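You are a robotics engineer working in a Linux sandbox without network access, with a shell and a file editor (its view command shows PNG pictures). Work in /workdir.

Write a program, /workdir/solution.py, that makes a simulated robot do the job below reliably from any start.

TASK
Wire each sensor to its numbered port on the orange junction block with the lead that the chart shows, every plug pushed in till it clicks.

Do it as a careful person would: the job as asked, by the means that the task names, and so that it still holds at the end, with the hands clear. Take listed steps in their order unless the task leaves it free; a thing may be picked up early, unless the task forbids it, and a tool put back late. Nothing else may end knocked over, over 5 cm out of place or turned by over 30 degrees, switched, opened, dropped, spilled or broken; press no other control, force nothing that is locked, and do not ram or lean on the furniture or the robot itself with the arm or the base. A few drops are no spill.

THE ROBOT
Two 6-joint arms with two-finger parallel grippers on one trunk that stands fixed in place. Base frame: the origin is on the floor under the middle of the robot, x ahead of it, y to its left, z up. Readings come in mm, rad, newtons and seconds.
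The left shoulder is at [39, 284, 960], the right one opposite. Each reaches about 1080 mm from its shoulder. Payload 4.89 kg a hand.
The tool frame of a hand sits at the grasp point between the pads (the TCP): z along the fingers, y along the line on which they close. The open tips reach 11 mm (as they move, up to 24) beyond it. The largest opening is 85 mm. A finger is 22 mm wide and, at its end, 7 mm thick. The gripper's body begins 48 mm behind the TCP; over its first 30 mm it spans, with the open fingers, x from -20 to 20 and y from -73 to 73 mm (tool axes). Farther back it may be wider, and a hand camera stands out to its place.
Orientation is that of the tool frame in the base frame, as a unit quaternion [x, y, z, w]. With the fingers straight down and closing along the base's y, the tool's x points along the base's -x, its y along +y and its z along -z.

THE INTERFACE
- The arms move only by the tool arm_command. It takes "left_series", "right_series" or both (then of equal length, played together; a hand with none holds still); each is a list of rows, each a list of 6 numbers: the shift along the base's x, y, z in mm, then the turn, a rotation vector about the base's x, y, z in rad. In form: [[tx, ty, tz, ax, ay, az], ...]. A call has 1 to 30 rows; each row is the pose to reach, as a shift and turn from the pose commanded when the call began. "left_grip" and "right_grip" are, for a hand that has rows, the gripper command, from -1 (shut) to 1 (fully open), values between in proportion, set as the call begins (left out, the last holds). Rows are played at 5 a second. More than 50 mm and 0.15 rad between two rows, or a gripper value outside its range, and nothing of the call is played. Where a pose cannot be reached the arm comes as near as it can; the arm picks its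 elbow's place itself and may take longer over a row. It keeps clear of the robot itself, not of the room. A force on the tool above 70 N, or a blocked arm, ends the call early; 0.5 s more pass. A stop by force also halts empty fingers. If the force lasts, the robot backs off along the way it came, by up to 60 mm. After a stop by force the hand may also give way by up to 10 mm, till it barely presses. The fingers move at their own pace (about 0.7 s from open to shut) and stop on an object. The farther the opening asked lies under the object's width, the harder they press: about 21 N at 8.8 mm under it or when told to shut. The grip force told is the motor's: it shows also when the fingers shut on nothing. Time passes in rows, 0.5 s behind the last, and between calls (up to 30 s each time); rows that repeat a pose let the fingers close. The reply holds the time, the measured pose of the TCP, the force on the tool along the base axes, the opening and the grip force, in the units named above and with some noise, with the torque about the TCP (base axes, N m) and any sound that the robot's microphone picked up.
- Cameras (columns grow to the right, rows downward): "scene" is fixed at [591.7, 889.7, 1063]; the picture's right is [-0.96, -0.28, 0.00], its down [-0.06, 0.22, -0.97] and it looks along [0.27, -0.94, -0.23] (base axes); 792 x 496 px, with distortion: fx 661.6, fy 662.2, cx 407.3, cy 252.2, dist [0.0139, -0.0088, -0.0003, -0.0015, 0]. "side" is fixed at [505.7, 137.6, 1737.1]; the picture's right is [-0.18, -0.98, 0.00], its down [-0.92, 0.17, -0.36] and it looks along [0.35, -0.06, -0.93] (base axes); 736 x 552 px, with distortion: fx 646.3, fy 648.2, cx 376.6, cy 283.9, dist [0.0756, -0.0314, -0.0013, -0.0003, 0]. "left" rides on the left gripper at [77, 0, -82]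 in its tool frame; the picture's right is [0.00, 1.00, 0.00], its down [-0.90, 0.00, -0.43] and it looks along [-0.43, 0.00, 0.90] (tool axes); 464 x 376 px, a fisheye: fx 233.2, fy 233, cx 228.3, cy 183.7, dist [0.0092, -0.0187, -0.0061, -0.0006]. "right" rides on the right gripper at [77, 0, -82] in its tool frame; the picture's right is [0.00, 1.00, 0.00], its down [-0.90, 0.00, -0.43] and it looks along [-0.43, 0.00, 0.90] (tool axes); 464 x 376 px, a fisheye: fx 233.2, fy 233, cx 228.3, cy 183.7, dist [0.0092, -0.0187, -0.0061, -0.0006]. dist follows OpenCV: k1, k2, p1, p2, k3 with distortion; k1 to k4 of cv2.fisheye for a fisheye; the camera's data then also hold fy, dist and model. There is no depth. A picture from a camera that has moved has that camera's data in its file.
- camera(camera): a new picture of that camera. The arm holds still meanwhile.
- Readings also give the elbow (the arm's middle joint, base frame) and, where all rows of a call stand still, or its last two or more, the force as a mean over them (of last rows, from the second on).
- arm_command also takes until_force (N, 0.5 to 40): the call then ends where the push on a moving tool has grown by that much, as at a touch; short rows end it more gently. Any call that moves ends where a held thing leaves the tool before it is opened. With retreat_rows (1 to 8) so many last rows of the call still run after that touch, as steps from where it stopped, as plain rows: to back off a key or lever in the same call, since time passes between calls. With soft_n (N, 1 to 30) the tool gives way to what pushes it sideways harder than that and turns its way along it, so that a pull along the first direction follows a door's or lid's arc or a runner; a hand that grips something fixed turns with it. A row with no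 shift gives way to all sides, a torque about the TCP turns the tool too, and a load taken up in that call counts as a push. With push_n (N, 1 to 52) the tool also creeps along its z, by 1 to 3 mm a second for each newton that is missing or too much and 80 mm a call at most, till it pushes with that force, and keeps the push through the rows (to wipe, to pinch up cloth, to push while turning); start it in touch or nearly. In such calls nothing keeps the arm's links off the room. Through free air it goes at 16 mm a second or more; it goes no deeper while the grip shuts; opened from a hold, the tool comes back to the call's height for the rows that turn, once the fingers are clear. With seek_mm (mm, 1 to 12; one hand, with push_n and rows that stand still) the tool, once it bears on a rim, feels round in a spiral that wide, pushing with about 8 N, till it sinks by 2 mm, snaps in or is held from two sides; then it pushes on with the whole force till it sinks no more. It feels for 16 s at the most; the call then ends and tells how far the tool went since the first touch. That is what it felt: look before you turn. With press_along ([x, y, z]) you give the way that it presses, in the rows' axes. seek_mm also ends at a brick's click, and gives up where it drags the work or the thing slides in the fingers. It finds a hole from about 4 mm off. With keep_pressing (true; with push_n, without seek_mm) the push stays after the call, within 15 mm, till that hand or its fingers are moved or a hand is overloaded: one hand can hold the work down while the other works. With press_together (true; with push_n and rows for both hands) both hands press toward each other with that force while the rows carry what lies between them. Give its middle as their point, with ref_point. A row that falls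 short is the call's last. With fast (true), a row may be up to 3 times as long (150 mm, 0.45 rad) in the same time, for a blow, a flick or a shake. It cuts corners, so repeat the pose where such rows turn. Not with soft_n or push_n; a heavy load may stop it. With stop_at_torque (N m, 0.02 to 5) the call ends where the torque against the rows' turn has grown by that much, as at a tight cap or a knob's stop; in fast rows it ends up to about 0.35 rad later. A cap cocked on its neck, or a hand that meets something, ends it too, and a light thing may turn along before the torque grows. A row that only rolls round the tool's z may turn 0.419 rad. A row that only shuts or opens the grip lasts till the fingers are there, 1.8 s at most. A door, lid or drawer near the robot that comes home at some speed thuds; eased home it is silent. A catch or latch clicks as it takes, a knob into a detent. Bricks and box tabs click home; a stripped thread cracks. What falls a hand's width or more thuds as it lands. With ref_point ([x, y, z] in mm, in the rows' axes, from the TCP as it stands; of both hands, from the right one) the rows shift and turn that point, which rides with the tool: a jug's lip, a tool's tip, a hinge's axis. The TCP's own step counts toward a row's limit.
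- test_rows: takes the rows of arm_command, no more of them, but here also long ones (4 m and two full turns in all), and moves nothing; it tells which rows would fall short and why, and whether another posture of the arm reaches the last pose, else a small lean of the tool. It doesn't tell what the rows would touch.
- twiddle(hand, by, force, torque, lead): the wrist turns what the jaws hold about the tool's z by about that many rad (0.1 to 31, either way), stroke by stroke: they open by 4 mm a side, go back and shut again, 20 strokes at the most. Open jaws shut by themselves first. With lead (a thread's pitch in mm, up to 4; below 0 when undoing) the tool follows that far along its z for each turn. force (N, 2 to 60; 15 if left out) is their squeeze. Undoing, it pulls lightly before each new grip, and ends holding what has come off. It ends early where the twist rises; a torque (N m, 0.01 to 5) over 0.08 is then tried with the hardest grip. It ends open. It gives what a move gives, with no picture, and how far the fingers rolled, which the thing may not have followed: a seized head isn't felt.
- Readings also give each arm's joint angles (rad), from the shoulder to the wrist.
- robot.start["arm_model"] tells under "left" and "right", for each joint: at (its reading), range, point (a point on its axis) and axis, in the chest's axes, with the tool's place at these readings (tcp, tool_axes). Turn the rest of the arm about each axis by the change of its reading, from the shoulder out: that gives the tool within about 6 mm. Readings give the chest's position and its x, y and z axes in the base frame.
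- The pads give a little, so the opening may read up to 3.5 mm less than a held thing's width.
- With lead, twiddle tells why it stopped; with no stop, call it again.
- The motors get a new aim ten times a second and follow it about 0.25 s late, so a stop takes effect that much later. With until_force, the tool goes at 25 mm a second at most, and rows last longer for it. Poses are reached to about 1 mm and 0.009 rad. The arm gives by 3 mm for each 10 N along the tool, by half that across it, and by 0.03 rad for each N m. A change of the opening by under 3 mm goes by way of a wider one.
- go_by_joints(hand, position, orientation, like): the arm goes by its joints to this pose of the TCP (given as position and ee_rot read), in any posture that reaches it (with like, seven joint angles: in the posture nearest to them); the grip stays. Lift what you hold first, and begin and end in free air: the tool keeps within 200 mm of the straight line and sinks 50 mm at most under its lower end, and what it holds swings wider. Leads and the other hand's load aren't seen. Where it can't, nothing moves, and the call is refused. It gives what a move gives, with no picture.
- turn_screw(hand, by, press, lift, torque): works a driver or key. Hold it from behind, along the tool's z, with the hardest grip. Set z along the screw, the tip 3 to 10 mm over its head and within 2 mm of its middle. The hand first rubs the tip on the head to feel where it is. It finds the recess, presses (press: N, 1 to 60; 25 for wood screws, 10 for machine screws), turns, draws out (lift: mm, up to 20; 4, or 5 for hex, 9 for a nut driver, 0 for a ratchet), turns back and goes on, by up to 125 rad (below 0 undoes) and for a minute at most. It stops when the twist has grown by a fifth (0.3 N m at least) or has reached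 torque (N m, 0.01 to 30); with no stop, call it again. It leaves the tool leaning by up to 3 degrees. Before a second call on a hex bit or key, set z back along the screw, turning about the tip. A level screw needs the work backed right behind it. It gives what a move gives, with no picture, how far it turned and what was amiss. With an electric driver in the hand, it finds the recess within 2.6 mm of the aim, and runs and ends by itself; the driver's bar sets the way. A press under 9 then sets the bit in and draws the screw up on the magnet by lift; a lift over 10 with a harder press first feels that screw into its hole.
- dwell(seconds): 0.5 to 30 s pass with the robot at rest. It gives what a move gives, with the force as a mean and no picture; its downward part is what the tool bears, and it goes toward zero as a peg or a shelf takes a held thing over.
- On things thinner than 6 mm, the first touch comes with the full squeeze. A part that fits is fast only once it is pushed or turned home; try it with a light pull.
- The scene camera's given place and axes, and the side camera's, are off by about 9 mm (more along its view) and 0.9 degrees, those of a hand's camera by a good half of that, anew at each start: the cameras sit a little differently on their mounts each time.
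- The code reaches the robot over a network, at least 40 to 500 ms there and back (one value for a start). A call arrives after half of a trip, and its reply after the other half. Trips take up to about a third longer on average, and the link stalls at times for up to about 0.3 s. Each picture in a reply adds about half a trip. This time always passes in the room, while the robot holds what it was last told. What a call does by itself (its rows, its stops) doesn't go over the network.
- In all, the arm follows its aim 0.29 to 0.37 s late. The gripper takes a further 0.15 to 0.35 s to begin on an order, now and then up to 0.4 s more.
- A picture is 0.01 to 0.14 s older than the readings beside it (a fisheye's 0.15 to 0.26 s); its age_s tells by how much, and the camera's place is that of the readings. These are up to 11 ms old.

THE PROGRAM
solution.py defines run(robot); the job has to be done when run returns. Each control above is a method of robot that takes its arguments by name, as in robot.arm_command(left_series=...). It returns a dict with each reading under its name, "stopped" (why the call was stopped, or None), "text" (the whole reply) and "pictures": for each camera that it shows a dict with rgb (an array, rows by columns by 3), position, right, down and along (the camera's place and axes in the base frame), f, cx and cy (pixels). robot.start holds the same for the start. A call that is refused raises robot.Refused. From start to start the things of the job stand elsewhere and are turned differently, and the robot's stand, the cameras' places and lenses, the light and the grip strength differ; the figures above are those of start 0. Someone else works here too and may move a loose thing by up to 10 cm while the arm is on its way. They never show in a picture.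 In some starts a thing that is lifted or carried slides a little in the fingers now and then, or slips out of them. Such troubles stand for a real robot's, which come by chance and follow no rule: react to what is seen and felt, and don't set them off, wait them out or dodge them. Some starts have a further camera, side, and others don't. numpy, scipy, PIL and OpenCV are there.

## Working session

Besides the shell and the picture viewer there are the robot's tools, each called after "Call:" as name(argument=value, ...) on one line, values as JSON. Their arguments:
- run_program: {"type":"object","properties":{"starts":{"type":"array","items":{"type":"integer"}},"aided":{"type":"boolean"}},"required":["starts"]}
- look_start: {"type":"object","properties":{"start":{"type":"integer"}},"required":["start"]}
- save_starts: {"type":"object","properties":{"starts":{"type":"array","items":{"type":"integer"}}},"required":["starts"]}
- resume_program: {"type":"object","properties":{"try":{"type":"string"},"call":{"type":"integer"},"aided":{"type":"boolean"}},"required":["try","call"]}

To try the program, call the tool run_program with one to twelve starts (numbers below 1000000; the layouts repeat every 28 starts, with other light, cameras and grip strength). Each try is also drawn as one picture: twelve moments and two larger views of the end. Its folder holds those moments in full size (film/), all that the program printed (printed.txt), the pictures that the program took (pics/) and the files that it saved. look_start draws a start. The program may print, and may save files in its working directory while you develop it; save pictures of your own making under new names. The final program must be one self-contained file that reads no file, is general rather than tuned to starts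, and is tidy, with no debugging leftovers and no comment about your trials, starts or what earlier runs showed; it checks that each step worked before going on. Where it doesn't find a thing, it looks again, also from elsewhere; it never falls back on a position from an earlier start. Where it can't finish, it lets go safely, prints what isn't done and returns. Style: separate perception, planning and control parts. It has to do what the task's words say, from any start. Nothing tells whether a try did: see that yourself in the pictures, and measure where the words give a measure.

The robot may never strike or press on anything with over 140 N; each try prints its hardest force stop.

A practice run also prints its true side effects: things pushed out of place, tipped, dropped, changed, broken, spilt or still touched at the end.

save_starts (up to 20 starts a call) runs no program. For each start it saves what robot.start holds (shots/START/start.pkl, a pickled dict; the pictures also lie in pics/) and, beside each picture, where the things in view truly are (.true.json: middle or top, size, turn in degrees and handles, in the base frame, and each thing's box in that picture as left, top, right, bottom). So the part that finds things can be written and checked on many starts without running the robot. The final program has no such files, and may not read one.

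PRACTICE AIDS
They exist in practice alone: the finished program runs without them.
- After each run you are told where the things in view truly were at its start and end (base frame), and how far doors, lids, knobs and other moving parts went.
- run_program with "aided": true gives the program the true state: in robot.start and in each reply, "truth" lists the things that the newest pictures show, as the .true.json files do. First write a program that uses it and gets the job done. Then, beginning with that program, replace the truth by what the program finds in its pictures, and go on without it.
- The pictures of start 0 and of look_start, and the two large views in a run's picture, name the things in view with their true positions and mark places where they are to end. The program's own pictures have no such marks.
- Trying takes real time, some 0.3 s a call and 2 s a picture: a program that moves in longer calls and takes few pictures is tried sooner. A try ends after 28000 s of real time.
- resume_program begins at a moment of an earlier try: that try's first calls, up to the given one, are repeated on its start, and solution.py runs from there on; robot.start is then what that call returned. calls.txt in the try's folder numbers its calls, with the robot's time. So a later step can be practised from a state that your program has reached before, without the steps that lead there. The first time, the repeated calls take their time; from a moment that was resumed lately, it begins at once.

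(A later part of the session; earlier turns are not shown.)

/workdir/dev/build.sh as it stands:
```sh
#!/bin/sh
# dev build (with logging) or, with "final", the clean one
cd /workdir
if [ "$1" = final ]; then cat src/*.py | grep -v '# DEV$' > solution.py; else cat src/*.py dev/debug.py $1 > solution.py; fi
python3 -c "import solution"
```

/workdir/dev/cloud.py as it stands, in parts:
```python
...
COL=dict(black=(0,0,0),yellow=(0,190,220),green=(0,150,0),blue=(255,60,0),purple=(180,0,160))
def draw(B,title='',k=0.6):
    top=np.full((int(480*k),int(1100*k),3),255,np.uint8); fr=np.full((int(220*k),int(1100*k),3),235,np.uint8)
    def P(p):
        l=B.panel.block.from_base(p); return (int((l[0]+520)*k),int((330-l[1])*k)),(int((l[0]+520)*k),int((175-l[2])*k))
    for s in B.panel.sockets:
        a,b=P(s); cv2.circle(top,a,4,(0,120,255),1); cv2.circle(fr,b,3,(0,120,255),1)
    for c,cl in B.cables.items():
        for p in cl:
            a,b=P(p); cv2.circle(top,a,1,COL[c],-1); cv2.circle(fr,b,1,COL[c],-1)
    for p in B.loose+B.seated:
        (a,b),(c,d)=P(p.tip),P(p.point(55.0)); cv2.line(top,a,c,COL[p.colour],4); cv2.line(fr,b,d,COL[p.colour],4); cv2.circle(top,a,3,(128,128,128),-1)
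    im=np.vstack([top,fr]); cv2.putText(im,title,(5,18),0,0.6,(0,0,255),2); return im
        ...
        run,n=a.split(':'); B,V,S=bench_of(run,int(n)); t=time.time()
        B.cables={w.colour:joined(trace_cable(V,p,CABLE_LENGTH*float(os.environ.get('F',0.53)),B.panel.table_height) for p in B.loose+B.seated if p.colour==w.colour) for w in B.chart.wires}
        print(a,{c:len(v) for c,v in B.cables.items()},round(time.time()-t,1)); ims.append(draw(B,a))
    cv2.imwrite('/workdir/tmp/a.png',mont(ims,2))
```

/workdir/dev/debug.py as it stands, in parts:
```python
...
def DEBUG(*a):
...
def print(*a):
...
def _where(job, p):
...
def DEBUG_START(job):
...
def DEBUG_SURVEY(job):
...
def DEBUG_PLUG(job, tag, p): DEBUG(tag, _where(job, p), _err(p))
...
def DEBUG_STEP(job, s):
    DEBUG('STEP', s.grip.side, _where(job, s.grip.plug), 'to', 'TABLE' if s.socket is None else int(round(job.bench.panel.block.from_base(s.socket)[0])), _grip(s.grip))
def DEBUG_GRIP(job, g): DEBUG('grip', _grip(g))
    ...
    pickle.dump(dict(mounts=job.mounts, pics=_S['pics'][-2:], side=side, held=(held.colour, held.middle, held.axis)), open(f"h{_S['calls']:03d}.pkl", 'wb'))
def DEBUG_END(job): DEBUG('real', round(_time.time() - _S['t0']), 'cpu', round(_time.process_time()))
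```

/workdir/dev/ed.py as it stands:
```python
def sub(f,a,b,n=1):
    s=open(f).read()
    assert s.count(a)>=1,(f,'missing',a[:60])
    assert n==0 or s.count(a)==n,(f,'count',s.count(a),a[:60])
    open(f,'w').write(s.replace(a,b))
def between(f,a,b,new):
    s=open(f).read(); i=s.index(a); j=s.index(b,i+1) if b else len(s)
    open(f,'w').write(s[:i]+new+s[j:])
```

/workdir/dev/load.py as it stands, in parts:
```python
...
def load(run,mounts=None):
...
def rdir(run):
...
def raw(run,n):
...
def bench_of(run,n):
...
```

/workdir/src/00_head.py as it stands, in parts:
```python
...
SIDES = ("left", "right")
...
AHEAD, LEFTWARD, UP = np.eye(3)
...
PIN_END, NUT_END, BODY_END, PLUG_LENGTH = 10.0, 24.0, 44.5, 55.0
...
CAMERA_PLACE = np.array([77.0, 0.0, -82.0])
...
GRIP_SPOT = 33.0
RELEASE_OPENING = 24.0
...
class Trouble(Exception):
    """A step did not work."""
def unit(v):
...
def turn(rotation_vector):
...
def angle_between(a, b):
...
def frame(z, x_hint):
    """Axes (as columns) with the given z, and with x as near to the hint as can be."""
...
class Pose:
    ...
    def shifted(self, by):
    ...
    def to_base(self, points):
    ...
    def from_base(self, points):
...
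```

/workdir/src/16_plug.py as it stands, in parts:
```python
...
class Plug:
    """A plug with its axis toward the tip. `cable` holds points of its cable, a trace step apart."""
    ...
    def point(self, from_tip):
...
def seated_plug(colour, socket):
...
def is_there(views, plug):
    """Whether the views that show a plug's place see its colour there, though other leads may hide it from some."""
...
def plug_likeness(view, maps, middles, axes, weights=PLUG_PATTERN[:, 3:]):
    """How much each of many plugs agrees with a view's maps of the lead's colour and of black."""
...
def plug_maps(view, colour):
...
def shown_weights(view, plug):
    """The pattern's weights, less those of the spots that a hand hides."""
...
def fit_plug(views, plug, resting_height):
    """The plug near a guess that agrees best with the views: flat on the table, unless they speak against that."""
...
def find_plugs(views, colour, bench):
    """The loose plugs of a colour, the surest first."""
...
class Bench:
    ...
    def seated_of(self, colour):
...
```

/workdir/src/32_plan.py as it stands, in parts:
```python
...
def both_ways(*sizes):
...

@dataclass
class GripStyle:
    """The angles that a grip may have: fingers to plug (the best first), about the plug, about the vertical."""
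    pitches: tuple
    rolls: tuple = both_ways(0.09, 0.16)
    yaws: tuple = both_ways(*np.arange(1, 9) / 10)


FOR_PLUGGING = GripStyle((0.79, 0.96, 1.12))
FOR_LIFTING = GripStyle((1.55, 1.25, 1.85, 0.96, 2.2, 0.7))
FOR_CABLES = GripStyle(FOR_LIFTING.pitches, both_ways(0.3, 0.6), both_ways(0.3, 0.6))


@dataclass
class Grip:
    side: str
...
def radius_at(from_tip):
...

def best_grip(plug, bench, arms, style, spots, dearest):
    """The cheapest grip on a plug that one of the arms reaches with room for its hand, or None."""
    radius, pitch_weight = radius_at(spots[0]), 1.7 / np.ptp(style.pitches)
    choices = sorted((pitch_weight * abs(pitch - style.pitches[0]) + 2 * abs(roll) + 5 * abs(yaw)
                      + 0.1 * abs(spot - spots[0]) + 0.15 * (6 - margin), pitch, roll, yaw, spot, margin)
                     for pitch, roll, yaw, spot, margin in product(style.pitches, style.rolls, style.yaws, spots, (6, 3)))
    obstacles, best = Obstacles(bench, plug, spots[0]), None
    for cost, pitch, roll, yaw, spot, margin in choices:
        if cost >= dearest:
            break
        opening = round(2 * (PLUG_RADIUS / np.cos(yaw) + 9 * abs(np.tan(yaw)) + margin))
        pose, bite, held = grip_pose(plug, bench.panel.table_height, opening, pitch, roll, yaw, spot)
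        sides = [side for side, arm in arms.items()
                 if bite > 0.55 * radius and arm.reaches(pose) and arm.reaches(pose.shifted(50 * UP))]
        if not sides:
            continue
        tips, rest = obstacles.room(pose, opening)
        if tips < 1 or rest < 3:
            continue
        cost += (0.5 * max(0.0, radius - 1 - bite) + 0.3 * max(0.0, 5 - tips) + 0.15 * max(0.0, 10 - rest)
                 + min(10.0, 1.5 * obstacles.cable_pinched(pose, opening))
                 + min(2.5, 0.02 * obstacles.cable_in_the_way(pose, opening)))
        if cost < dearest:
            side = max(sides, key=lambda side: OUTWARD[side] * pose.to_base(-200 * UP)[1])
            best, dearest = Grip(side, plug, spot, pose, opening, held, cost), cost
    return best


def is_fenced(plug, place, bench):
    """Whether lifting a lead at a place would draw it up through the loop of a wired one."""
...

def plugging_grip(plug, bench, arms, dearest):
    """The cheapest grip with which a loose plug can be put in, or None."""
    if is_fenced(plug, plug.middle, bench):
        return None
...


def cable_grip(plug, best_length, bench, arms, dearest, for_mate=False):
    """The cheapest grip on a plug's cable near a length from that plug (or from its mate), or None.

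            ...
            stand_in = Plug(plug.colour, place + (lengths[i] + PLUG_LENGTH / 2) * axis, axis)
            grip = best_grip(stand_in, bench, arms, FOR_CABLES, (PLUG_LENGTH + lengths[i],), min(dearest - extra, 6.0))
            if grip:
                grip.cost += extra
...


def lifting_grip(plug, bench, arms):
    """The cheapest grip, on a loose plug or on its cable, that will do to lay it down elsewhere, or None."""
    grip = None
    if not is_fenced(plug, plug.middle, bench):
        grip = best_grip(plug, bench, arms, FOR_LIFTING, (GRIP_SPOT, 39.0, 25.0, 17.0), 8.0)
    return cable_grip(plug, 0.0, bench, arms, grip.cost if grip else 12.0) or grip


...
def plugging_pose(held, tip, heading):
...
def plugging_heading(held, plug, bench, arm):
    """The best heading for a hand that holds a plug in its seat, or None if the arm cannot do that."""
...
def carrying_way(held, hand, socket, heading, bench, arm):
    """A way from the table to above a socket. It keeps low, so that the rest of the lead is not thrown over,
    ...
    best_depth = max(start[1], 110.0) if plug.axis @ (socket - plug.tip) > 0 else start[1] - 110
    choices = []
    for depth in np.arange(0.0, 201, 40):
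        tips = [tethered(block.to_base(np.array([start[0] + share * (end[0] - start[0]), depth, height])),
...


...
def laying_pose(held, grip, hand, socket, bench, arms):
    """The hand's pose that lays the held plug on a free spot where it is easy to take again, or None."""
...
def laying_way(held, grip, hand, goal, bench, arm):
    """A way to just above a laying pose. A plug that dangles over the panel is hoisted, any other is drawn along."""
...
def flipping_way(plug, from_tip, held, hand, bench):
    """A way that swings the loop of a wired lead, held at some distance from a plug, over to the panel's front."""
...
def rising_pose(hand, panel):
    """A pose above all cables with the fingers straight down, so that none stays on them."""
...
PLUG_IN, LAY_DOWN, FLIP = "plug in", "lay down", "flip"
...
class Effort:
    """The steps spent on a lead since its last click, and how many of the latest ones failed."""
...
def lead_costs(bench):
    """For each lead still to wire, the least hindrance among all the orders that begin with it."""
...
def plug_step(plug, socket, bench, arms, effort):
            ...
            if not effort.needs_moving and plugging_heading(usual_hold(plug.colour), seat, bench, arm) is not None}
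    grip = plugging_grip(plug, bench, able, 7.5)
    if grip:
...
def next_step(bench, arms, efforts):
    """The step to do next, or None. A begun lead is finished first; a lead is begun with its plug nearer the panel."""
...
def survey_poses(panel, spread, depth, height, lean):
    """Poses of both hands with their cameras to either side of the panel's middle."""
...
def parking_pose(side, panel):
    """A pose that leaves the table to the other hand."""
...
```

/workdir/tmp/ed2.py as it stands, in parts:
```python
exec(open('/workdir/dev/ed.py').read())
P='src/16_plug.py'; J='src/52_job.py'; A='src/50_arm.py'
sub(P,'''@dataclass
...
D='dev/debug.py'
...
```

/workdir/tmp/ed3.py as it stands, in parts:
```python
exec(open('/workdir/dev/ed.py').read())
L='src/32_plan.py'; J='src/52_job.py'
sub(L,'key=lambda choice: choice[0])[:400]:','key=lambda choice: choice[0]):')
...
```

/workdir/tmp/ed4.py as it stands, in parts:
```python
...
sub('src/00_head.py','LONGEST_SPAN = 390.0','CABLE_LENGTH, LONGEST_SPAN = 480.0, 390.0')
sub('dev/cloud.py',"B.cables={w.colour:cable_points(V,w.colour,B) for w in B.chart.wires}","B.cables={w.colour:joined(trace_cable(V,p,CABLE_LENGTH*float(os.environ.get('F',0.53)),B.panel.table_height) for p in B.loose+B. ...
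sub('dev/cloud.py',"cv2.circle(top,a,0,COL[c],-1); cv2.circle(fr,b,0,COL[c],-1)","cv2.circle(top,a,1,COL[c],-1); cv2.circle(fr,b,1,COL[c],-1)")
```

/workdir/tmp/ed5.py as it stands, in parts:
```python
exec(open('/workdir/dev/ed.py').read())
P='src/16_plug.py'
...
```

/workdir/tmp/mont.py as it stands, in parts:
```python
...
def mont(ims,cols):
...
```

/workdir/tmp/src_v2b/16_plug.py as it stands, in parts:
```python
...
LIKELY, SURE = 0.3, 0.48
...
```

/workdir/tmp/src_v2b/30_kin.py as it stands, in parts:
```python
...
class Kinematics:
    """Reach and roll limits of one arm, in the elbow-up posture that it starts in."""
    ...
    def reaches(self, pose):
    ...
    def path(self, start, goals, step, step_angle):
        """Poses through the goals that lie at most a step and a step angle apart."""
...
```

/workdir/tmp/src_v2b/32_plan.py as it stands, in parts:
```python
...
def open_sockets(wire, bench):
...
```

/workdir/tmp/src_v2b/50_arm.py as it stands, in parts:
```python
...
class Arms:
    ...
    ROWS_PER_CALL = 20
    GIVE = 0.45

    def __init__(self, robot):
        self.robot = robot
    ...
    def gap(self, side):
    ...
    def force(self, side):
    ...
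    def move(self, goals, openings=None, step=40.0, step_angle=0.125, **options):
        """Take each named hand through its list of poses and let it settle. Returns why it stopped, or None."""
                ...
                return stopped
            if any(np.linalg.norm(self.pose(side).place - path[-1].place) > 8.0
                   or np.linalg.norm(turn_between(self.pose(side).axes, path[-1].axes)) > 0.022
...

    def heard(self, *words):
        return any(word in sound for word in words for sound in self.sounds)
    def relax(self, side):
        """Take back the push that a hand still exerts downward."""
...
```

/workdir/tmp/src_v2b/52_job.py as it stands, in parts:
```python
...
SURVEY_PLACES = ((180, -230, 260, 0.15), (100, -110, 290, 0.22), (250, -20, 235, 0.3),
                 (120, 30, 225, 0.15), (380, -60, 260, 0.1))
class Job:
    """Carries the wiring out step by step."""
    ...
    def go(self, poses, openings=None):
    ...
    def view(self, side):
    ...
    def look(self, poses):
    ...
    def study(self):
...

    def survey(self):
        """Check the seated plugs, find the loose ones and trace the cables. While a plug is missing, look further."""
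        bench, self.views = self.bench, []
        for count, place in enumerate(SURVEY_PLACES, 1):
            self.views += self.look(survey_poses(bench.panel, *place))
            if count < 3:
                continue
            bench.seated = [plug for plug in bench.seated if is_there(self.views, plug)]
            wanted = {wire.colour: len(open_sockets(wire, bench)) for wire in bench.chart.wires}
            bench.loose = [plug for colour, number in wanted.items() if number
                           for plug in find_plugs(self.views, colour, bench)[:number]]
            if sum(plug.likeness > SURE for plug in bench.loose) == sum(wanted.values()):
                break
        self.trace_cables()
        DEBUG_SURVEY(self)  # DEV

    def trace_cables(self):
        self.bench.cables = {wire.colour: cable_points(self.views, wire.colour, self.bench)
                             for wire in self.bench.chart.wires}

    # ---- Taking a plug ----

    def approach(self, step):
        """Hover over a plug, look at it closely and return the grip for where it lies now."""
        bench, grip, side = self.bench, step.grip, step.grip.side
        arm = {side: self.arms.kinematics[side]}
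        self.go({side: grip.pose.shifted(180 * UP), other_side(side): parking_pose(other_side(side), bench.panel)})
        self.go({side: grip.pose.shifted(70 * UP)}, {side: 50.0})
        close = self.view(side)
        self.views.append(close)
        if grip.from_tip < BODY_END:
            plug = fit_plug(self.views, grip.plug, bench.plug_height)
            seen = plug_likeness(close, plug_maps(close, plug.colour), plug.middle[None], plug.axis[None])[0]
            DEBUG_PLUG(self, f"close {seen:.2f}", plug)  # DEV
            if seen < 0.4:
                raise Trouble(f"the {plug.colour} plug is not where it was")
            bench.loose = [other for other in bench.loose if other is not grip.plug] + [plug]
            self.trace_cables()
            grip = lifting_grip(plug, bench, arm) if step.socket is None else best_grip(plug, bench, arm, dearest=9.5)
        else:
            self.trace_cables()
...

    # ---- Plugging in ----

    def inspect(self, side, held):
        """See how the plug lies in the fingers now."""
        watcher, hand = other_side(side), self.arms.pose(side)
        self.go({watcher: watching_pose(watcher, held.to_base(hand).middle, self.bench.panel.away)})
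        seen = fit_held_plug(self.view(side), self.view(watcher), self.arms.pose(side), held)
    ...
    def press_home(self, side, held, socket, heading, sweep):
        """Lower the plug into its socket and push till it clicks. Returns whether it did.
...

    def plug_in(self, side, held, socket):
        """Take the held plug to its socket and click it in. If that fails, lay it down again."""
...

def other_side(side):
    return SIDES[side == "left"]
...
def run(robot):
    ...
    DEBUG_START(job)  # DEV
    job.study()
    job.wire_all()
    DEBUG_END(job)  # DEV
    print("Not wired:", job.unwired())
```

```bash
cd /workdir && python3 - <<'E'
exec(open('/workdir/dev/ed.py').read())
f='src/50_arm.py'
sub(f,'''    GIVE = 0.45
''','''    GIVE = 0.45
    TUG = 2.2
''')
sub(f,'''            if any(np.linalg.norm(self.pose(side).place - path[-1].place) > 8.0''','''            if any(np.linalg.norm(self.force(side)) > options.get("until_force", np.inf) + 1.5 for side in part):
                return "the force grew"
            if any(np.linalg.norm(self.pose(side).place - path[-1].place) > 8.0''')
sub(f,'''    def heard(self''','''    def ease(self, side, poses, step=2.5):
        """Move so slowly that a tug stops the hand before it pulls a plug out. Returns why it stopped, or None."""
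        stopped = self.move({side: poses}, step=step, step_angle=step / 110, until_force=self.TUG)
        DEBUG("TUG", stopped, self.force(side), self.pose(side).place) if stopped else 0  # DEV
        return stopped

    def heard(self''')
f='src/52_job.py'
between(f,'    def survey(self):','    # ---- Plugging in ----','''    def survey(self):
        """Check the seated plugs, find the loose ones and trace the cables. While a plug is missing, look further."""
        bench, self.views = self.bench, []
        for count, place in enumerate(SURVEY_PLACES, 1):
            self.views += self.look(survey_poses(bench.panel, *place))
            if count < 3:
                continue
            bench.seated = [plug for plug in bench.seated if is_there(self.views, plug)]
            wanted = {wire.colour: len(bench.open_sockets(wire)) for wire in bench.chart.wires}
            bench.loose = [plug for colour, number in wanted.items() if number
                           for plug in find_plugs(self.views, colour, bench)[:number]
                           if plug.likeness > SURE or not self.efforts[colour].failures]
            if sum(plug.likeness > SURE for plug in bench.loose) == sum(wanted.values()):
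                break
        bench.trace_cables(self.views)
        DEBUG_SURVEY(self)  # DEV

    # ---- Taking a plug ----

    def follow(self, side, plug):
        """Look closely at a loose plug and bring its place up to date. Returns whether it had moved."""
        def likeness(candidate):
            return plug_likeness(close, plug_maps(close, plug.colour), candidate.middle[None], candidate.axis[None],
                                 shown_weights(close, candidate))[0]

        bench, close = self.bench, self.view(side)
        seen = fit_plug([*self.views, close], plug, bench.plug_height)
        others = [other for other in find_plugs([close], plug.colour, bench)
                  if np.linalg.norm(other.middle - plug.middle) < 30 and other.axis @ plug.axis > 0.5]
        moved = bool(others) and likeness(others[0]) > likeness(seen) + 0.12
        seen = others[0] if moved else seen
        DEBUG_PLUG(self, f"close {likeness(seen):.2f}" + " MOVED" * moved, seen)  # DEV
        if likeness(seen) < 0.33:
            raise Trouble(f"the {plug.colour} plug is not where it was")
        self.views = [close] if moved else [*self.views, close]
        plug.middle, plug.axis = seen.middle, seen.axis
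        return moved

    def approach(self, step):
        """Bring the open fingers just above a plug or cable. Returns the grip for where it lies now."""
        arms, bench, grip, side = self.arms, self.bench, step.grip, step.grip.side
        arm = {side: arms.kinematics[side]}
        self.go({side: rising_pose(arms.pose(side), bench.panel),
                 other_side(side): parking_pose(other_side(side), bench.panel)})
        self.go({side: Pose(rising_pose(grip.pose, bench.panel).place, grip.pose.axes)}, {side: 45.0})
        self.go({side: grip.pose.shifted(75 * UP)})
        for height in (25, 20):
            if grip.plug is step.plug and (self.follow(side, step.plug) or grip is step.grip):
                style, spots = (FOR_PLUGGING, PLUGGING_SPOTS) if step.action == PLUG_IN else (FOR_LIFTING, LIFTING_SPOTS)
                grip = best_grip(step.plug, bench, arm, style, spots, 9.5)
            if grip is None:
                raise Trouble(f"there is no room to take the {step.plug.colour} plug")
            arms.move({side: [grip.pose.shifted(height * UP)]}, {side: grip.opening}, step=10, until_force=6)
        DEBUG_GRIP(self, grip)  # DEV
        return grip

    def take(self, grip):
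        """Close the fingers on a plug or its cable. Returns the plug in the tool frame."""
        arms, side = self.arms, grip.side
        arms.move({side: [grip.pose]}, step=4, until_force=4)
        DEBUG("landed", arms.pose(side).place - grip.pose.place, arms.force(side))  # DEV
        if arms.pose(side).place[2] - grip.pose.place[2] > 3.0:
            raise Trouble(f"the fingers met something beside the {grip.plug.colour} plug")
        arms.grip(side, 0.0)
        DEBUG("gap", arms.gap(side), arms.readings[side + "_gripper_force"], arms.force(side))  # DEV
        if abs(arms.gap(side) - 2 * radius_at(grip.from_tip)) > 2.8:
            raise Trouble(f"the fingers stopped {arms.gap(side):.1f} mm apart at the {grip.plug.colour} lead")
        held = grip.held.to_base(grip.pose).from_base(arms.pose(side))
        arms.relax(side)
        return Plug(held.colour, held.middle * [1, 0, 1], unit(held.axis * [1, 0, 1]))

    def holds(self, side):
        return 1.5 < self.arms.gap(side) < RELEASE_OPENING - 4

    def carry(self, side, way):
        """Follow a way with a lead in the hand. Where something holds it up, go back a little and try higher."""
        arms = self.arms
        for _ in range(3):
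            start = arms.pose(side)
            stopped = arms.ease(side, way, step=3.5)
            if not self.holds(side):
                raise Trouble(f"the lead has slipped out of the {side} hand")
            if not stopped:
                return
            way = [start, *way]
            passed = np.argmin([np.linalg.norm(pose.place - arms.pose(side).place) for pose in way])
            way = way[max(0, passed - 2):]
            arms.move({side: way[:1]}, step=10)
            way = [*(pose.shifted(35 * UP) for pose in way), way[-1]]
        raise Trouble(f"the {side} hand was held up: {stopped}")

    def lay_down(self, grip, held, socket):
        """Put the held plug on a free spot of the table."""
        arms, bench, side = self.arms, self.bench, grip.side
        goal = laying_pose(held, grip, arms.pose(side), socket, bench, arms.kinematics)
        if goal is None:
            raise Trouble(f"there is no free spot for the {held.colour} plug")
        DEBUG_PLUG(self, "lay", held.to_base(goal))  # DEV
        self.go({other_side(side): parking_pose(other_side(side), bench.panel)})
        self.carry(side, laying_way(held, grip, arms.pose(side), goal, bench, arms.kinematics[side]))
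        arms.move({side: [goal]}, step=4, until_force=3)

''')
sub(f,'held.to_base(hand).middle, self.bench.panel.away)','held.to_base(hand).middle, self.bench.panel)')
between(f,'    def plug_in(self','def other_side','''    def plug_in(self, grip, held, socket):
        """Take the held plug to its socket and click it in. If that fails, lay it down again."""
        arms, bench, side = self.arms, self.bench, grip.side
        arm, seat = arms.kinematics[side], seated_plug(held.colour, socket)

        def heading_for(hold):
            heading = plugging_heading(hold, seat, bench, arm)
            if heading is None:
                raise Trouble(f"the {hold.colour} plug cannot be put in as it is held")
            return heading

        try:
            self.carry(side, carrying_way(held, arms.pose(side), socket, heading_for(held), bench, arm))
            for sweep in (0.0, -16.0, 16.0):
                held = self.inspect(side, held)
                heading = heading_for(held)
                if self.press_home(side, held, socket, heading, sweep * bench.panel.away):
                    bench.seated.append(seat)
                    return
                arms.relax(side)
                self.carry(side, [plugging_pose(held, socket + 60 * UP, heading)])
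            raise Trouble(f"the {held.colour} plug did not click")
        except Trouble:
            if self.holds(side):
                self.lay_down(grip, held, socket)
            raise

    def let_go(self, side):
        """Open the fingers and draw the hand out of the cables. Where one clings to it, turn the hand and try again."""
        arms = self.arms
        arms.relax(side)
        arms.grip(side, max(RELEASE_OPENING, arms.gap(side)))
        pose = arms.pose(side)
        pose = pose.shifted(-30 * pose.axes[:, 2])
        for twist in (0.0, 1.0, -2.0, 3.0, -4.0, 2.0):
            if not arms.ease(side, [pose, rising_pose(pose, self.bench.panel)]):
                return
            DEBUG_LOOK(self)  # DEV
            arms.move({side: [arms.pose(side).shifted(25 * unit(arms.force(side) - UP))]}, step=5, until_force=8)
            pose = arms.pose(side)
            pose = Pose(pose.place, turn(twist * UP) @ rising_pose(pose, self.bench.panel).axes)
        raise Trouble(f"a cable clings to the {side} hand")

    def do(self, step):
        side, colour = step.grip.side, step.plug.colour
        effort = self.efforts[colour]
        try:
            grip = self.approach(step)
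            held = self.take(grip)
            self.bench.loose = [plug for plug in self.bench.loose if plug is not step.plug]
            if step.action == PLUG_IN:
                self.plug_in(grip, held, step.socket)
            elif step.action == LAY_DOWN:
                self.lay_down(grip, held, step.socket)
            else:
                self.arms.ease(side, flipping_way(step.plug, grip.from_tip, held, self.arms.pose(side), self.bench))
            self.efforts[colour] = Effort() if step.action == PLUG_IN else Effort(effort.steps + 1)
        except Trouble as trouble:
            print(f"Trying again: {trouble}.")
            self.efforts[colour] = Effort(effort.steps + 1, effort.failures + 1)
        self.let_go(side)

    def wire_all(self):
        for _ in range(22):
            self.survey()
            step = next_step(self.bench, self.arms.kinematics, self.efforts)
            if step is None:
                return
            DEBUG_STEP(self, step)  # DEV
            self.do(step)

    def unwired(self):
        return [wire.colour for wire in self.bench.chart.wires if self.bench.open_sockets(wire)]


''')
f='src/32_plan.py'
between(f,'@dataclass\nclass GripStyle','@dataclass\nclass Grip:','''@dataclass
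class GripStyle:
    """What a grip may be like: its distance from the plug's tip and the angle between fingers and plug
    (each the best first), its turn about the plug and its turn about the vertical."""
    spots: tuple
    pitches: tuple
    rolls: tuple = both_ways(0.09, 0.16)
    yaws: tuple = both_ways(*np.arange(1, 9) / 10)


FOR_PLUGGING = GripStyle((GRIP_SPOT, 29.0, 38.0), (0.79, 0.96, 1.12))
FOR_LIFTING = GripStyle((GRIP_SPOT, 39.0, 25.0, 17.0), (1.55, 1.25, 1.85, 0.96, 2.2, 0.7))


''')
sub(f,'def best_grip(plug, bench, arms, style, spots, dearest):','def best_grip(plug, style, bench, arms, dearest):')
sub(f,'''    radius, pitch_weight = radius_at(spots[0]), 1.7 / np.ptp(style.pitches)
''','''    spots = style.spots
    radius, pitch_weight = radius_at(spots[0]), 1.7 / np.ptp(style.pitches)
''')
between(f,'def plugging_grip','def cable_grip','''def plug_grip(plug, style, bench, arms, dearest):
    """The cheapest grip of a style on a loose plug, or None."""
    return None if is_fenced(plug, plug.middle, bench) else best_grip(plug, style, bench, arms, dearest)


''')
sub(f,'''            grip = best_grip(stand_in, bench, arms, FOR_CABLES, (PLUG_LENGTH + lengths[i],), min(dearest - extra, 6.0))
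''','''            style = GripStyle((PLUG_LENGTH + lengths[i],), FOR_LIFTING.pitches, both_ways(0.3, 0.6), both_ways(0.3, 0.6))
            grip = best_grip(stand_in, style, bench, arms, min(dearest - extra, 6.0))
''')
sub(f,'''    grip = None
    if not is_fenced(plug, plug.middle, bench):
        grip = best_grip(plug, bench, arms, FOR_LIFTING, (GRIP_SPOT, 39.0, 25.0, 17.0), 8.0)
''','''    grip = plug_grip(plug, FOR_LIFTING, bench, arms, 8.0)
''')
sub(f,'plugging_grip(plug, bench, able, 7.5)','plug_grip(plug, FOR_PLUGGING, bench, able, 7.5)')
f='src/52_job.py'
sub(f,'''                style, spots = (FOR_PLUGGING, PLUGGING_SPOTS) if step.action == PLUG_IN else (FOR_LIFTING, LIFTING_SPOTS)
                grip = best_grip(step.plug, bench, arm, style, spots, 9.5)
''','''                grip = best_grip(step.plug, FOR_PLUGGING if step.action == PLUG_IN else FOR_LIFTING, bench, arm, 9.5)
''')
f='dev/debug.py'
sub(f,"""'to', 'TABLE' if s.socket is None else int(round(job.bench.panel.block.from_base(s.socket)[0]))""","""s.action.upper(), '' if s.socket is None else int(round(job.bench.panel.block.from_base(s.socket)[0]))""")
sub(f,"_where(job, s.grip.plug)","_where(job, s.plug)")
sub(f,"def DEBUG_END","def DEBUG_LOOK(job): [job.view(s) for s in SIDES]\ndef DEBUG_END")
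f='dev/cloud.py'
sub(f,"""    for c,cl in B.cables.items():
        for p in cl:
            a,b=P(p); cv2.circle(top,a,1,COL[c],-1); cv2.circle(fr,b,1,COL[c],-1)""","""    for q in B.plugs:
        for p in q.cable:
            a,b=P(p); cv2.circle(top,a,1,COL[q.colour],-1); cv2.circle(fr,b,1,COL[q.colour],-1)
    for p in marks:
        a,b=P(p); cv2.circle(top,a,2,(0,0,255),1); cv2.circle(fr,b,2,(0,0,255),1)""")
sub(f,"title='',k=0.6)","title='',k=float(os.environ.get('K',0.45)),marks=())")
sub(f,"top=np.full((int(480*k)","top=np.full((int(530*k)")
between(f,"        B.cables={w.colour","    cv2.imwrite","        B.trace_cables(V); ims.append(draw(B,a))\n")
sub(f,"mont(ims,2)","mont(ims,min(3,len(ims)))")
E
cat > tmp/t6.py <<'E'
__name__='x'
exec(open('/workdir/dev/cloud.py').read())
def DEBUG_THERE(p,s): pass
st=pickle.load(open('/workdir/shots/0/start.pkl','rb')); K={s:Kinematics(s,st) for s in SIDES}
def g2(g): return f"{g.side} {g.plug.colour} {B.panel.block.from_base(g.plug.point(g.from_tip)).round()} cost {g.cost:.1f} at {g.from_tip:.0f} open {g.opening:.0f} pitch {np.degrees(angle_between(g.held.axis, UP)):.0f} yaw {np.degrees(angle_between(g.held.to_base(g.pose).axis, g.plug.axis)):.0f}"
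ims=[]
for a in sys.argv[1:]:
    run,n=a.split(':'); B,V,S=bench_of(run,int(n)); B.trace_cables(V)
    t=time.time(); s=next_step(B,K,defaultdict(Effort))
    print(a,{k[:3]:round(float(v),1) for k,v in lead_costs(B).items()})
    if s is None: print('   none'); ims.append(draw(B,a)); continue
    g=s.grip; t1=time.time()-t; t=time.time(); L=B.loose; B.loose=[p for p in L if p is not s.plug]; arm=K[g.side]; extra=[]
    if s.action==PLUG_IN: way=carrying_way(g.held,g.pose,s.socket,plugging_heading(g.held,seated_plug(g.held.colour,s.socket),B,arm),B,arm)
    elif s.action==FLIP: way=flipping_way(s.plug,g.from_tip,g.held,g.pose,B)
    else:
        goal=laying_pose(g.held,g,g.pose,s.socket,B,K); way=laying_way(g.held,g,g.pose,goal,B,arm) if goal else []
        extra=list(g.held.to_base(goal).point(np.arange(0,55.,3))) if goal else []
    print('  ',s.action,g2(g),round(t1,1),round(time.time()-t,1),'unreach',sum(not arm.reaches(p) for p in way)); B.loose=L
    ims.append(draw(B,a,marks=[g.held.to_base(p).point(g.from_tip if s.action!=PLUG_IN else 0.) for p in way]+extra))
cv2.imwrite('/workdir/tmp/a.png',mont(ims,3))
E
sh dev/build.sh && python3 tmp/t6.py 009_start4:{27,58,79,110,140,171,202,234,265,296,327,350}
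```

```text
009_start4:27 {'pur': 11.6, 'blu': 9.5, 'bla': 11.8, 'gre': 12.8, 'yel': 13.0}
   plug in left blue [-103.   84.  -33.] cost 1.8 at 33 open 26 pitch 45 yaw 0 0.7 0.4 unreach 0
009_start4:58 {'pur': 8.5, 'blu': 9.5, 'bla': 8.6, 'gre': 10.1, 'yel': 12.0}
   plug in left blue [-131.  153.  -33.] cost 3.3 at 33 open 20 pitch 64 yaw 0 0.8 0.4 unreach 0
009_start4:79 {'pur': 9.2, 'blu': 9.5, 'bla': 10.6, 'gre': 10.8, 'yel': 12.8}
   plug in left blue [-138.   62.  -33.] cost 4.0 at 38 open 22 pitch 64 yaw 6 0.7 0.3 unreach 0
009_start4:110 {'pur': 5.3, 'bla': 5.0, 'gre': 8.3, 'yel': 8.5}
   plug in left black [-203.  110.  -33.] cost 0.0 at 33 open 26 pitch 45 yaw 0 0.1 0.3 unreach 0
009_start4:140 {'pur': 5.3, 'bla': 5.0, 'gre': 7.1, 'yel': 7.2}
   plug in left black [-195.   54.  -33.] cost 3.0 at 33 open 20 pitch 64 yaw 0 0.8 0.4 unreach 0
009_start4:171 {'pur': 3.0, 'gre': 5.6, 'yel': 2.6}
   plug in left yellow [-15. 148. -33.] cost 0.5 at 33 open 28 pitch 45 yaw 6 0.1 0.3 unreach 0
009_start4:202 {'pur': 4.2, 'gre': 5.6, 'yel': 2.6}
   plug in right green [ 44. 181. -33.] cost 0.8 at 38 open 26 pitch 45 yaw 0 0.2 0.3 unreach 0
009_start4:234 {'pur': 0.0, 'yel': 0.0}
   flip left green [-73. 167. 120.] cost 2.2 at 295 open 26 pitch 55 yaw 0 0.0 0.0 unreach 0
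009_start4:265 {'pur': 0.0, 'yel': 0.0}
   plug in right purple [139. 142. -33.] cost 0.0 at 33 open 26 pitch 45 yaw 0 0.2 0.3 unreach 0
009_start4:296 {'yel': 0.0}
   plug in left yellow [-15. 148. -33.] cost 3.0 at 33 open 28 pitch 45 yaw 6 1.0 0.3 unreach 1
009_start4:327 {'yel': 0.0}
   plug in left yellow [ 14. 108. -33.] cost 2.5 at 33 open 26 pitch 45 yaw 0 1.8 0.3 unreach 0
009_start4:350 {'yel': 0.0}
   plug in left yellow [-265.  117.  -33.] cost 1.5 at 33 open 32 pitch 45 yaw 17 0.1 0.2 unreach 0
```

View /workdir/tmp/a.png

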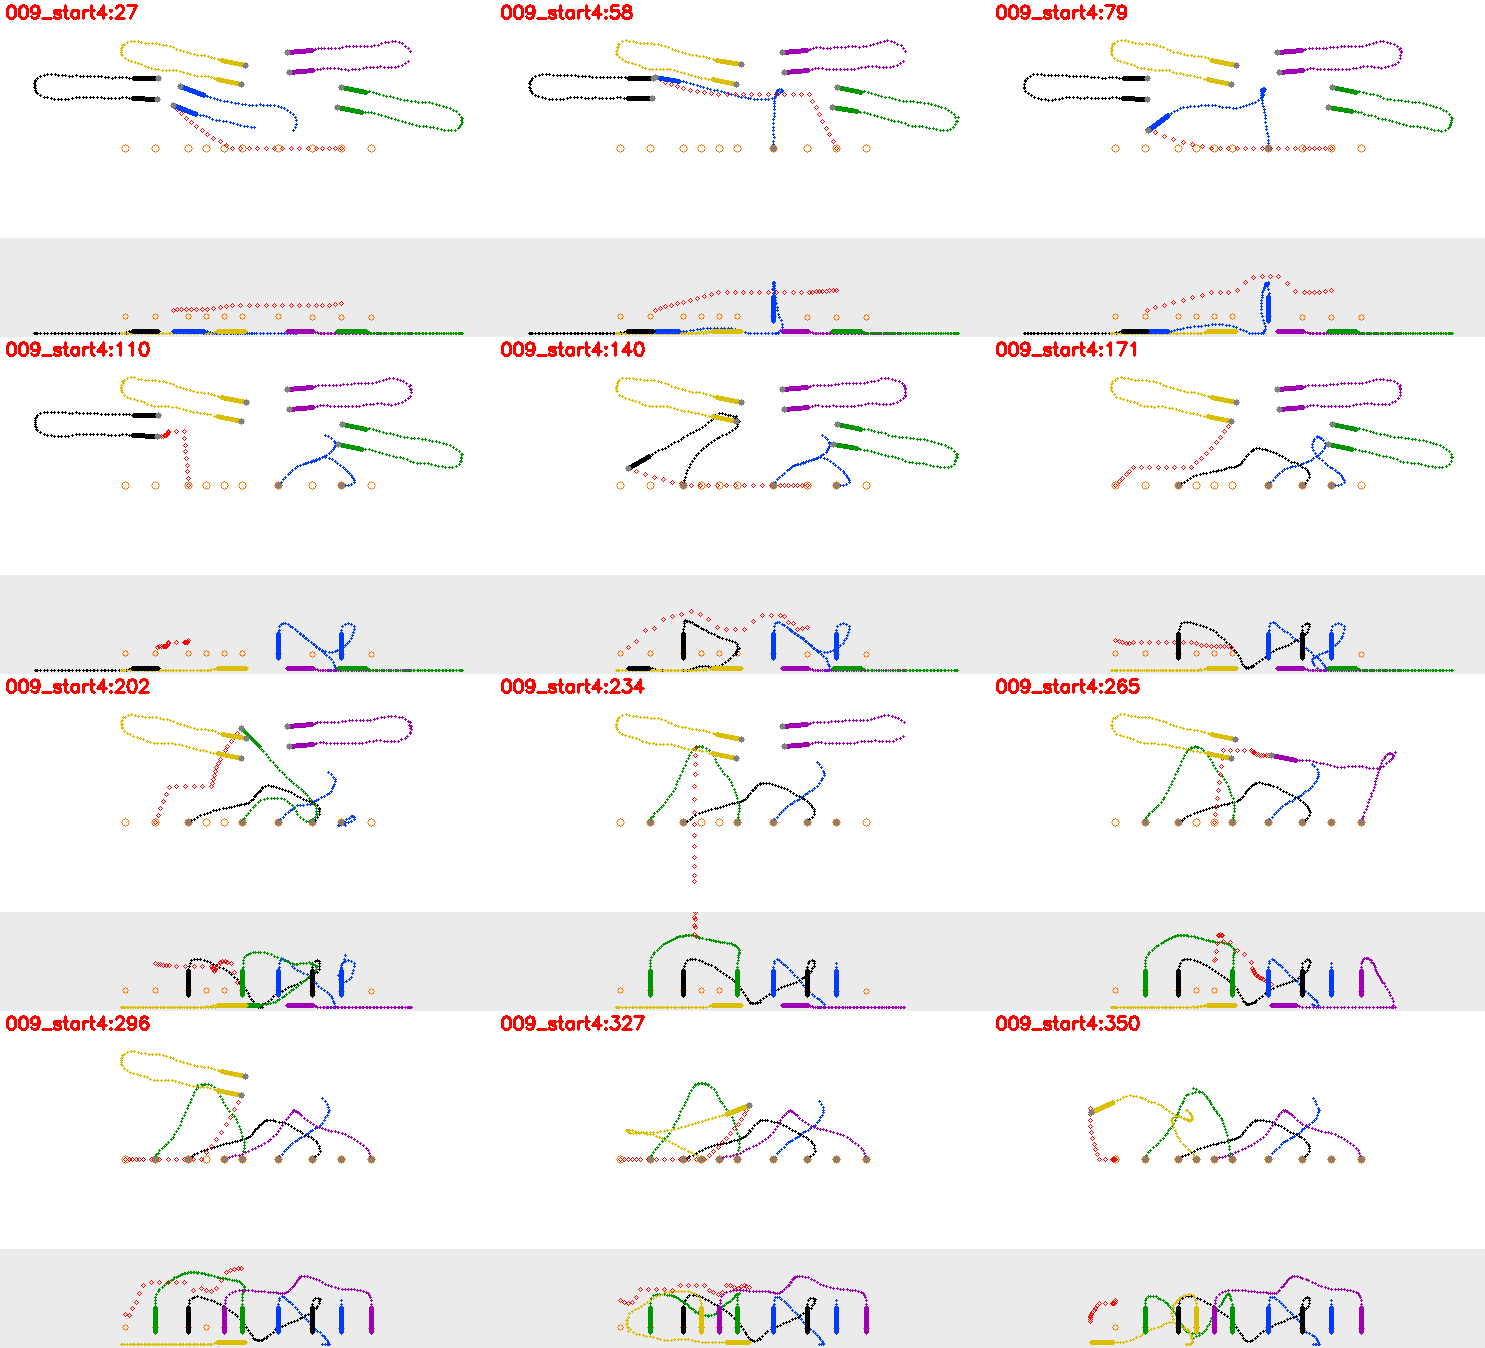

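```bash
cd /workdir && python3 - <<'E'
exec(open('/workdir/dev/ed.py').read())
f='src/32_plan.py'
sub(f,'''    choices = []
    for depth in np.arange(0.0, 201, 40):''','''    if any((block.from_base(mate.middle)[0] - start[0]) * (end[0] - block.from_base(mate.middle)[0]) > 0
           for mate in bench.seated_of(held.colour)):
        best_depth = 170.0
    choices = []
    for depth in np.arange(0.0, 201, 40):''')
E
sh dev/build.sh
```

```text
(no output)
```

Call:
run_program(starts=[0,1], aided=true)

```text
start 0: the program crashed; ended at 47 s after 31 calls; force stops 0; side effects: none; picture: runs/010_start0/film.png
truly, at the start (base frame, mm): yellow lead middle [986.0, 301.0, 743.0]; yellow plug middle [974.0, 156.0, 747.0], turned -178.0 degrees; yellow plug middle [1019.0, 160.0, 747.0], turned -177.0 degrees; green lead middle [868.0, -322.0, 743.0]; green plug middle [879.0, -177.0, 747.0], turned 165.0 degrees; green plug middle [923.0, -187.0, 747.0], turned 165.0 degrees; black lead middle [922.0, 400.0, 743.0]; black plug middle [913.0, 256.0, 747.0], turned -177.0 degrees; black plug middle [957.0, 260.0, 747.0], turned -176.0 degrees; blue lead middle [921.0, -10.0, 743.0]; blue plug middle [873.0, 127.0, 747.0], turned -172.0 degrees; blue plug middle [918.0, 135.0, 747.0], turned -172.0 degrees; purple lead middle [1012.0, -200.0, 743.0]; purple plug middle [974.0, -64.0, 747.0], turned -172.0 degrees; purple plug middle [1012.0, -54.0, 747.0], turned -168.0 degrees
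truly, at the end (base frame, mm): yellow lead middle [986.0, 301.0, 743.0]; yellow plug middle [974.0, 156.0, 747.0], turned -178.0 degrees; yellow plug middle [1019.0, 160.0, 747.0], turned -177.0 degrees; green lead middle [868.0, -322.0, 743.0]; green plug middle [879.0, -177.0, 747.0], turned 165.0 degrees; green plug middle [923.0, -187.0, 747.0], turned 165.0 degrees; black lead middle [922.0, 400.0, 743.0]; black plug middle [913.0, 256.0, 747.0], turned -177.0 degrees; black plug middle [957.0, 260.0, 747.0], turned -176.0 degrees; blue lead middle [921.0, -10.0, 743.0]; blue plug middle [873.0, 127.0, 747.0], turned -172.0 degrees; blue plug middle [918.0, 135.0, 747.0], turned -172.0 degrees; purple lead middle [1012.0, -200.0, 743.0]; purple plug middle [974.0, -64.0, 747.0], turned -172.0 degrees; purple plug middle [1012.0, -54.0, 747.0], turned -168.0 degrees; wiring chart middle [1183.0, -47.0, 873.0], turned -102.0 degrees
Traceback (most recent call last):
  File "solution.py", line 1812, in run
    job.wire_all()
    ~~~~~~~~~~~~^^
  File "solution.py", line 1788, in wire_all
    self.do(step)
    ~~~~~~~^^^^^^
  File "solution.py", line 1766, in do
    grip = self.approach(step)
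  File "solution.py", line 1614, in approach
    if grip.plug is step.plug and (self.follow(side, step.plug) or grip is step.grip):
                                   ~~~~~~~~~~~^^^^^^^^^^^^^^^^^
  File "solution.py", line 1598, in follow
    DEBUG_PLUG(self, f"close {likeness(seen):.2f}" + " MOVED" * moved, seen)  # DEV
                                                     ~~~~~~~~~^~~~~~~
TypeError: can't multiply sequence by non-int of type 'numpy.bool'

start 1: the program crashed; ended at 45 s after 31 calls; force stops 0; side effects: none; picture: runs/010_start1/film.png
truly, at the start (base frame, mm): yellow lead middle [998.0, 370.0, 743.0]; yellow plug middle [914.0, 252.0, 747.0], turned 152.0 degrees; yellow plug middle [954.0, 232.0, 747.0], turned 152.0 degrees; green lead middle [807.0, -297.0, 743.0]; green plug middle [830.0, -152.0, 747.0], turned 79.0 degrees; green plug middle [871.0, -170.0, 747.0], turned 153.0 degrees; black lead middle [849.0, 452.0, 743.0]; black plug middle [812.0, 312.0, 747.0], turned 173.0 degrees; black plug middle [857.0, 308.0, 747.0], turned 172.0 degrees; blue lead middle [856.0, -62.0, 743.0]; blue plug middle [817.0, 56.0, 747.0], turned -178.0 degrees; blue plug middle [862.0, 59.0, 747.0], turned -179.0 degrees; purple lead middle [928.0, -283.0, 743.0]; purple plug middle [931.0, -138.0, 747.0], turned 168.0 degrees; purple plug middle [975.0, -145.0, 747.0], turned 168.0 degrees
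truly, at the end (base frame, mm): yellow lead middle [998.0, 370.0, 743.0]; yellow plug middle [914.0, 252.0, 747.0], turned 152.0 degrees; yellow plug middle [954.0, 232.0, 747.0], turned 152.0 degrees; green lead middle [807.0, -297.0, 743.0]; green plug middle [830.0, -152.0, 747.0], turned 79.0 degrees; green plug middle [871.0, -170.0, 747.0], turned 153.0 degrees; black lead middle [849.0, 452.0, 743.0]; black plug middle [812.0, 312.0, 747.0], turned 173.0 degrees; black plug middle [857.0, 308.0, 747.0], turned 172.0 degrees; blue lead middle [856.0, -62.0, 743.0]; blue plug middle [817.0, 56.0, 747.0], turned -178.0 degrees; blue plug middle [862.0, 59.0, 747.0], turned -179.0 degrees; purple lead middle [928.0, -283.0, 743.0]; purple plug middle [931.0, -138.0, 747.0], turned 168.0 degrees; purple plug middle [975.0, -145.0, 747.0], turned 168.0 degrees; wiring chart middle [1113.0, -17.0, 873.0], turned -87.0 degrees
Traceback (most recent call last):
  File "solution.py", line 1812, in run
    job.wire_all()
    ~~~~~~~~~~~~^^
  File "solution.py", line 1788, in wire_all
    self.do(step)
    ~~~~~~~^^^^^^
  File "solution.py", line 1766, in do
    grip = self.approach(step)
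  File "solution.py", line 1614, in approach
    if grip.plug is step.plug and (self.follow(side, step.plug) or grip is step.grip):
                                   ~~~~~~~~~~~^^^^^^^^^^^^^^^^^
  File "solution.py", line 1598, in follow
    DEBUG_PLUG(self, f"close {likeness(seen):.2f}" + " MOVED" * moved, seen)  # DEV
                                                     ~~~~~~~~~^~~~~~~
TypeError: can't multiply sequence by non-int of type 'numpy.bool'
```

```bash
cd /workdir && sed -i 's/" MOVED" \* moved/" MOVED" * int(moved)/' src/52_job.py && cat > dev/fake.py <<'E'
# usage: fake.py RUN:n ...   smoke test: does the next step of a recorded survey with a mock robot
exec(open('/workdir/dev/load.py').read())
import builtins,traceback
os.makedirs('/tmp/fk',exist_ok=True); os.chdir('/tmp/fk')
for f in glob.glob('/tmp/fk/*'): os.remove(f)
exec(open('/workdir/dev/debug.py').read())
class Fake:
    class Refused(Exception): pass
    def __init__(s,run,n):
        s.start=pickle.load(open('/workdir/shots/0/start.pkl','rb')); s.r={k:v for k,v in s.start.items() if k!='pictures'}; s.run=run; s.rows=0
        ks=[int(f[-7:-4]) for f in sorted(glob.glob(rdir(run)+'/v*.pkl'))]
        s.P={k:pickle.load(open(f'{rdir(run)}/v{k:03d}.pkl','rb')) for k in ks if n-16<=k<=n+int(os.environ.get('W',22))}; s.stop=int(os.environ.get('STOP',0)); s.n=0; s.gap=14.4
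    def camera(s,camera):
        P=Pose(np.array(s.r[camera+'_position']),Rotation.from_quat(s.r[camera+'_ee_rot']).as_matrix()).to_base(CAMERA_PLACE)
        k=min((k for k in s.P if s.P[k]['side']==camera),key=lambda k:np.linalg.norm(s.P[k]['pic']['position']-P)+k*0.01)
        d=raw(s.run,k); return dict(pictures={camera:d['pic']},truth=d['truth'])
    def arm_command(s,**o):
        r=s.r=dict(s.r); r['stopped']=None; r['heard']=None; s.n+=1
        for side in SIDES:
            if side+'_series' in o:
                R=np.array(o[side+'_series']); assert 1<=len(R)<=30 and np.isfinite(R).all(); D=np.diff(np.vstack([np.zeros(6),R]),axis=0)
                if np.linalg.norm(D[:,:3],axis=1).max()>50 or (Rotation.from_rotvec(R[:,3:])*Rotation.from_rotvec(R[:,3:]-D[:,3:]).inv()).magnitude().max()>.15: raise s.Refused('long row')
                r[side+'_position']=r[side+'_position']+R[-1,:3]; r[side+'_ee_rot']=(Rotation.from_rotvec(R[-1,3:])*Rotation.from_quat(r[side+'_ee_rot'])).as_quat(); n=len(R)
                if side+'_grip' in o: r[side+'_finger_gap']=max(s.gap,(o[side+'_grip']+1)*42.5)
        r['clock']+=n*.2+.8
        if 'push_n' in o: r['heard']='snap'
        if s.stop and o.get('until_force',9)<3 and s.n%s.stop==0: r['stopped']='touch'
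        return r
for a in sys.argv[1:]:
    name,n=a.split(':'); B,V,S=bench_of(name,int(n)); R=Fake(name,int(n)); j=Job(R); DEBUG_START(j); j.bench=B; j.mounts=S['mounts']
    t=time.time(); j.survey(); s=next_step(B,j.arms.kinematics,j.efforts)
    if s: DEBUG_STEP(j,s); R.gap=14.4 if s.grip.from_tip<45 else 3.6; j.do(s)
    elif hasattr(j,'finish'): j.finish()
    DEBUG('done',a,time.time()-t)
os.system("grep -E 'STEP|PRINT|done|TUG|close' log.txt | cut -c1-140")
E
python3 dev/fake.py 009_start4:27 009_start4:234 && STOP=4 python3 dev/fake.py 009_start0:142 009_start5:396
```

```text
[9 6s] STEP left blu(-108,86,0;70)0.72 PLUG IN 240 cost 1.8 at 33 open 26 pitch 45 yaw 0 roll -5
[13 15s] close 0.94 blu(-108,86,0;70)0.78 err [-0.1  0.3  0.7] tilt 90/90 ang 1
[15 18s] close 0.94 blu(-108,86,0;70)0.82 err [-0.   0.2  0.7] tilt 90/90 ang 1
[39 103s] PRINT Trying again: the blue plug sits badly in the fingers.
[49 146s] done 009_start4:27 9.13
[58 6s] STEP left gre(-175,-0,51;-180)0.00 FLIP  cost 2.4 at 295 open 26 pitch 106 yaw 0 roll 16
[77 72s] done 009_start4:234 4.34
Trying again: the blue plug sits badly in the fingers.
Trying again: the black plug is not where it was.
Trying again: the left hand was held up: touch.Traceback (most recent call last):
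  File "/workdir/dev/fake.py", line 32, in <module>
    if s: DEBUG_STEP(j,s); R.gap=14.4 if s.grip.from_tip<45 else 3.6; j.do(s)
                                                                      ~~~~^^^
  File "/workdir/src/52_job.py", line 275, in do
    self.let_go(side)
    ~~~~~~~~~~~^^^^^^
  File "/workdir/src/52_job.py", line 256, in let_go
    raise Trouble(f"a cable clings to the {side} hand")
Trouble: a cable clings to the left hand
```

```bash
cd /workdir && python3 - <<'E'
exec(open('/workdir/dev/ed.py').read())
f='src/52_job.py'
sub(f,'''    job.study()
    job.wire_all()
''','''    try:
        job.study()
        job.wire_all()
    except Trouble as trouble:
        print(f"Giving up: {trouble}.")
''')
E
sh dev/build.sh
```

```text
(no output)
```

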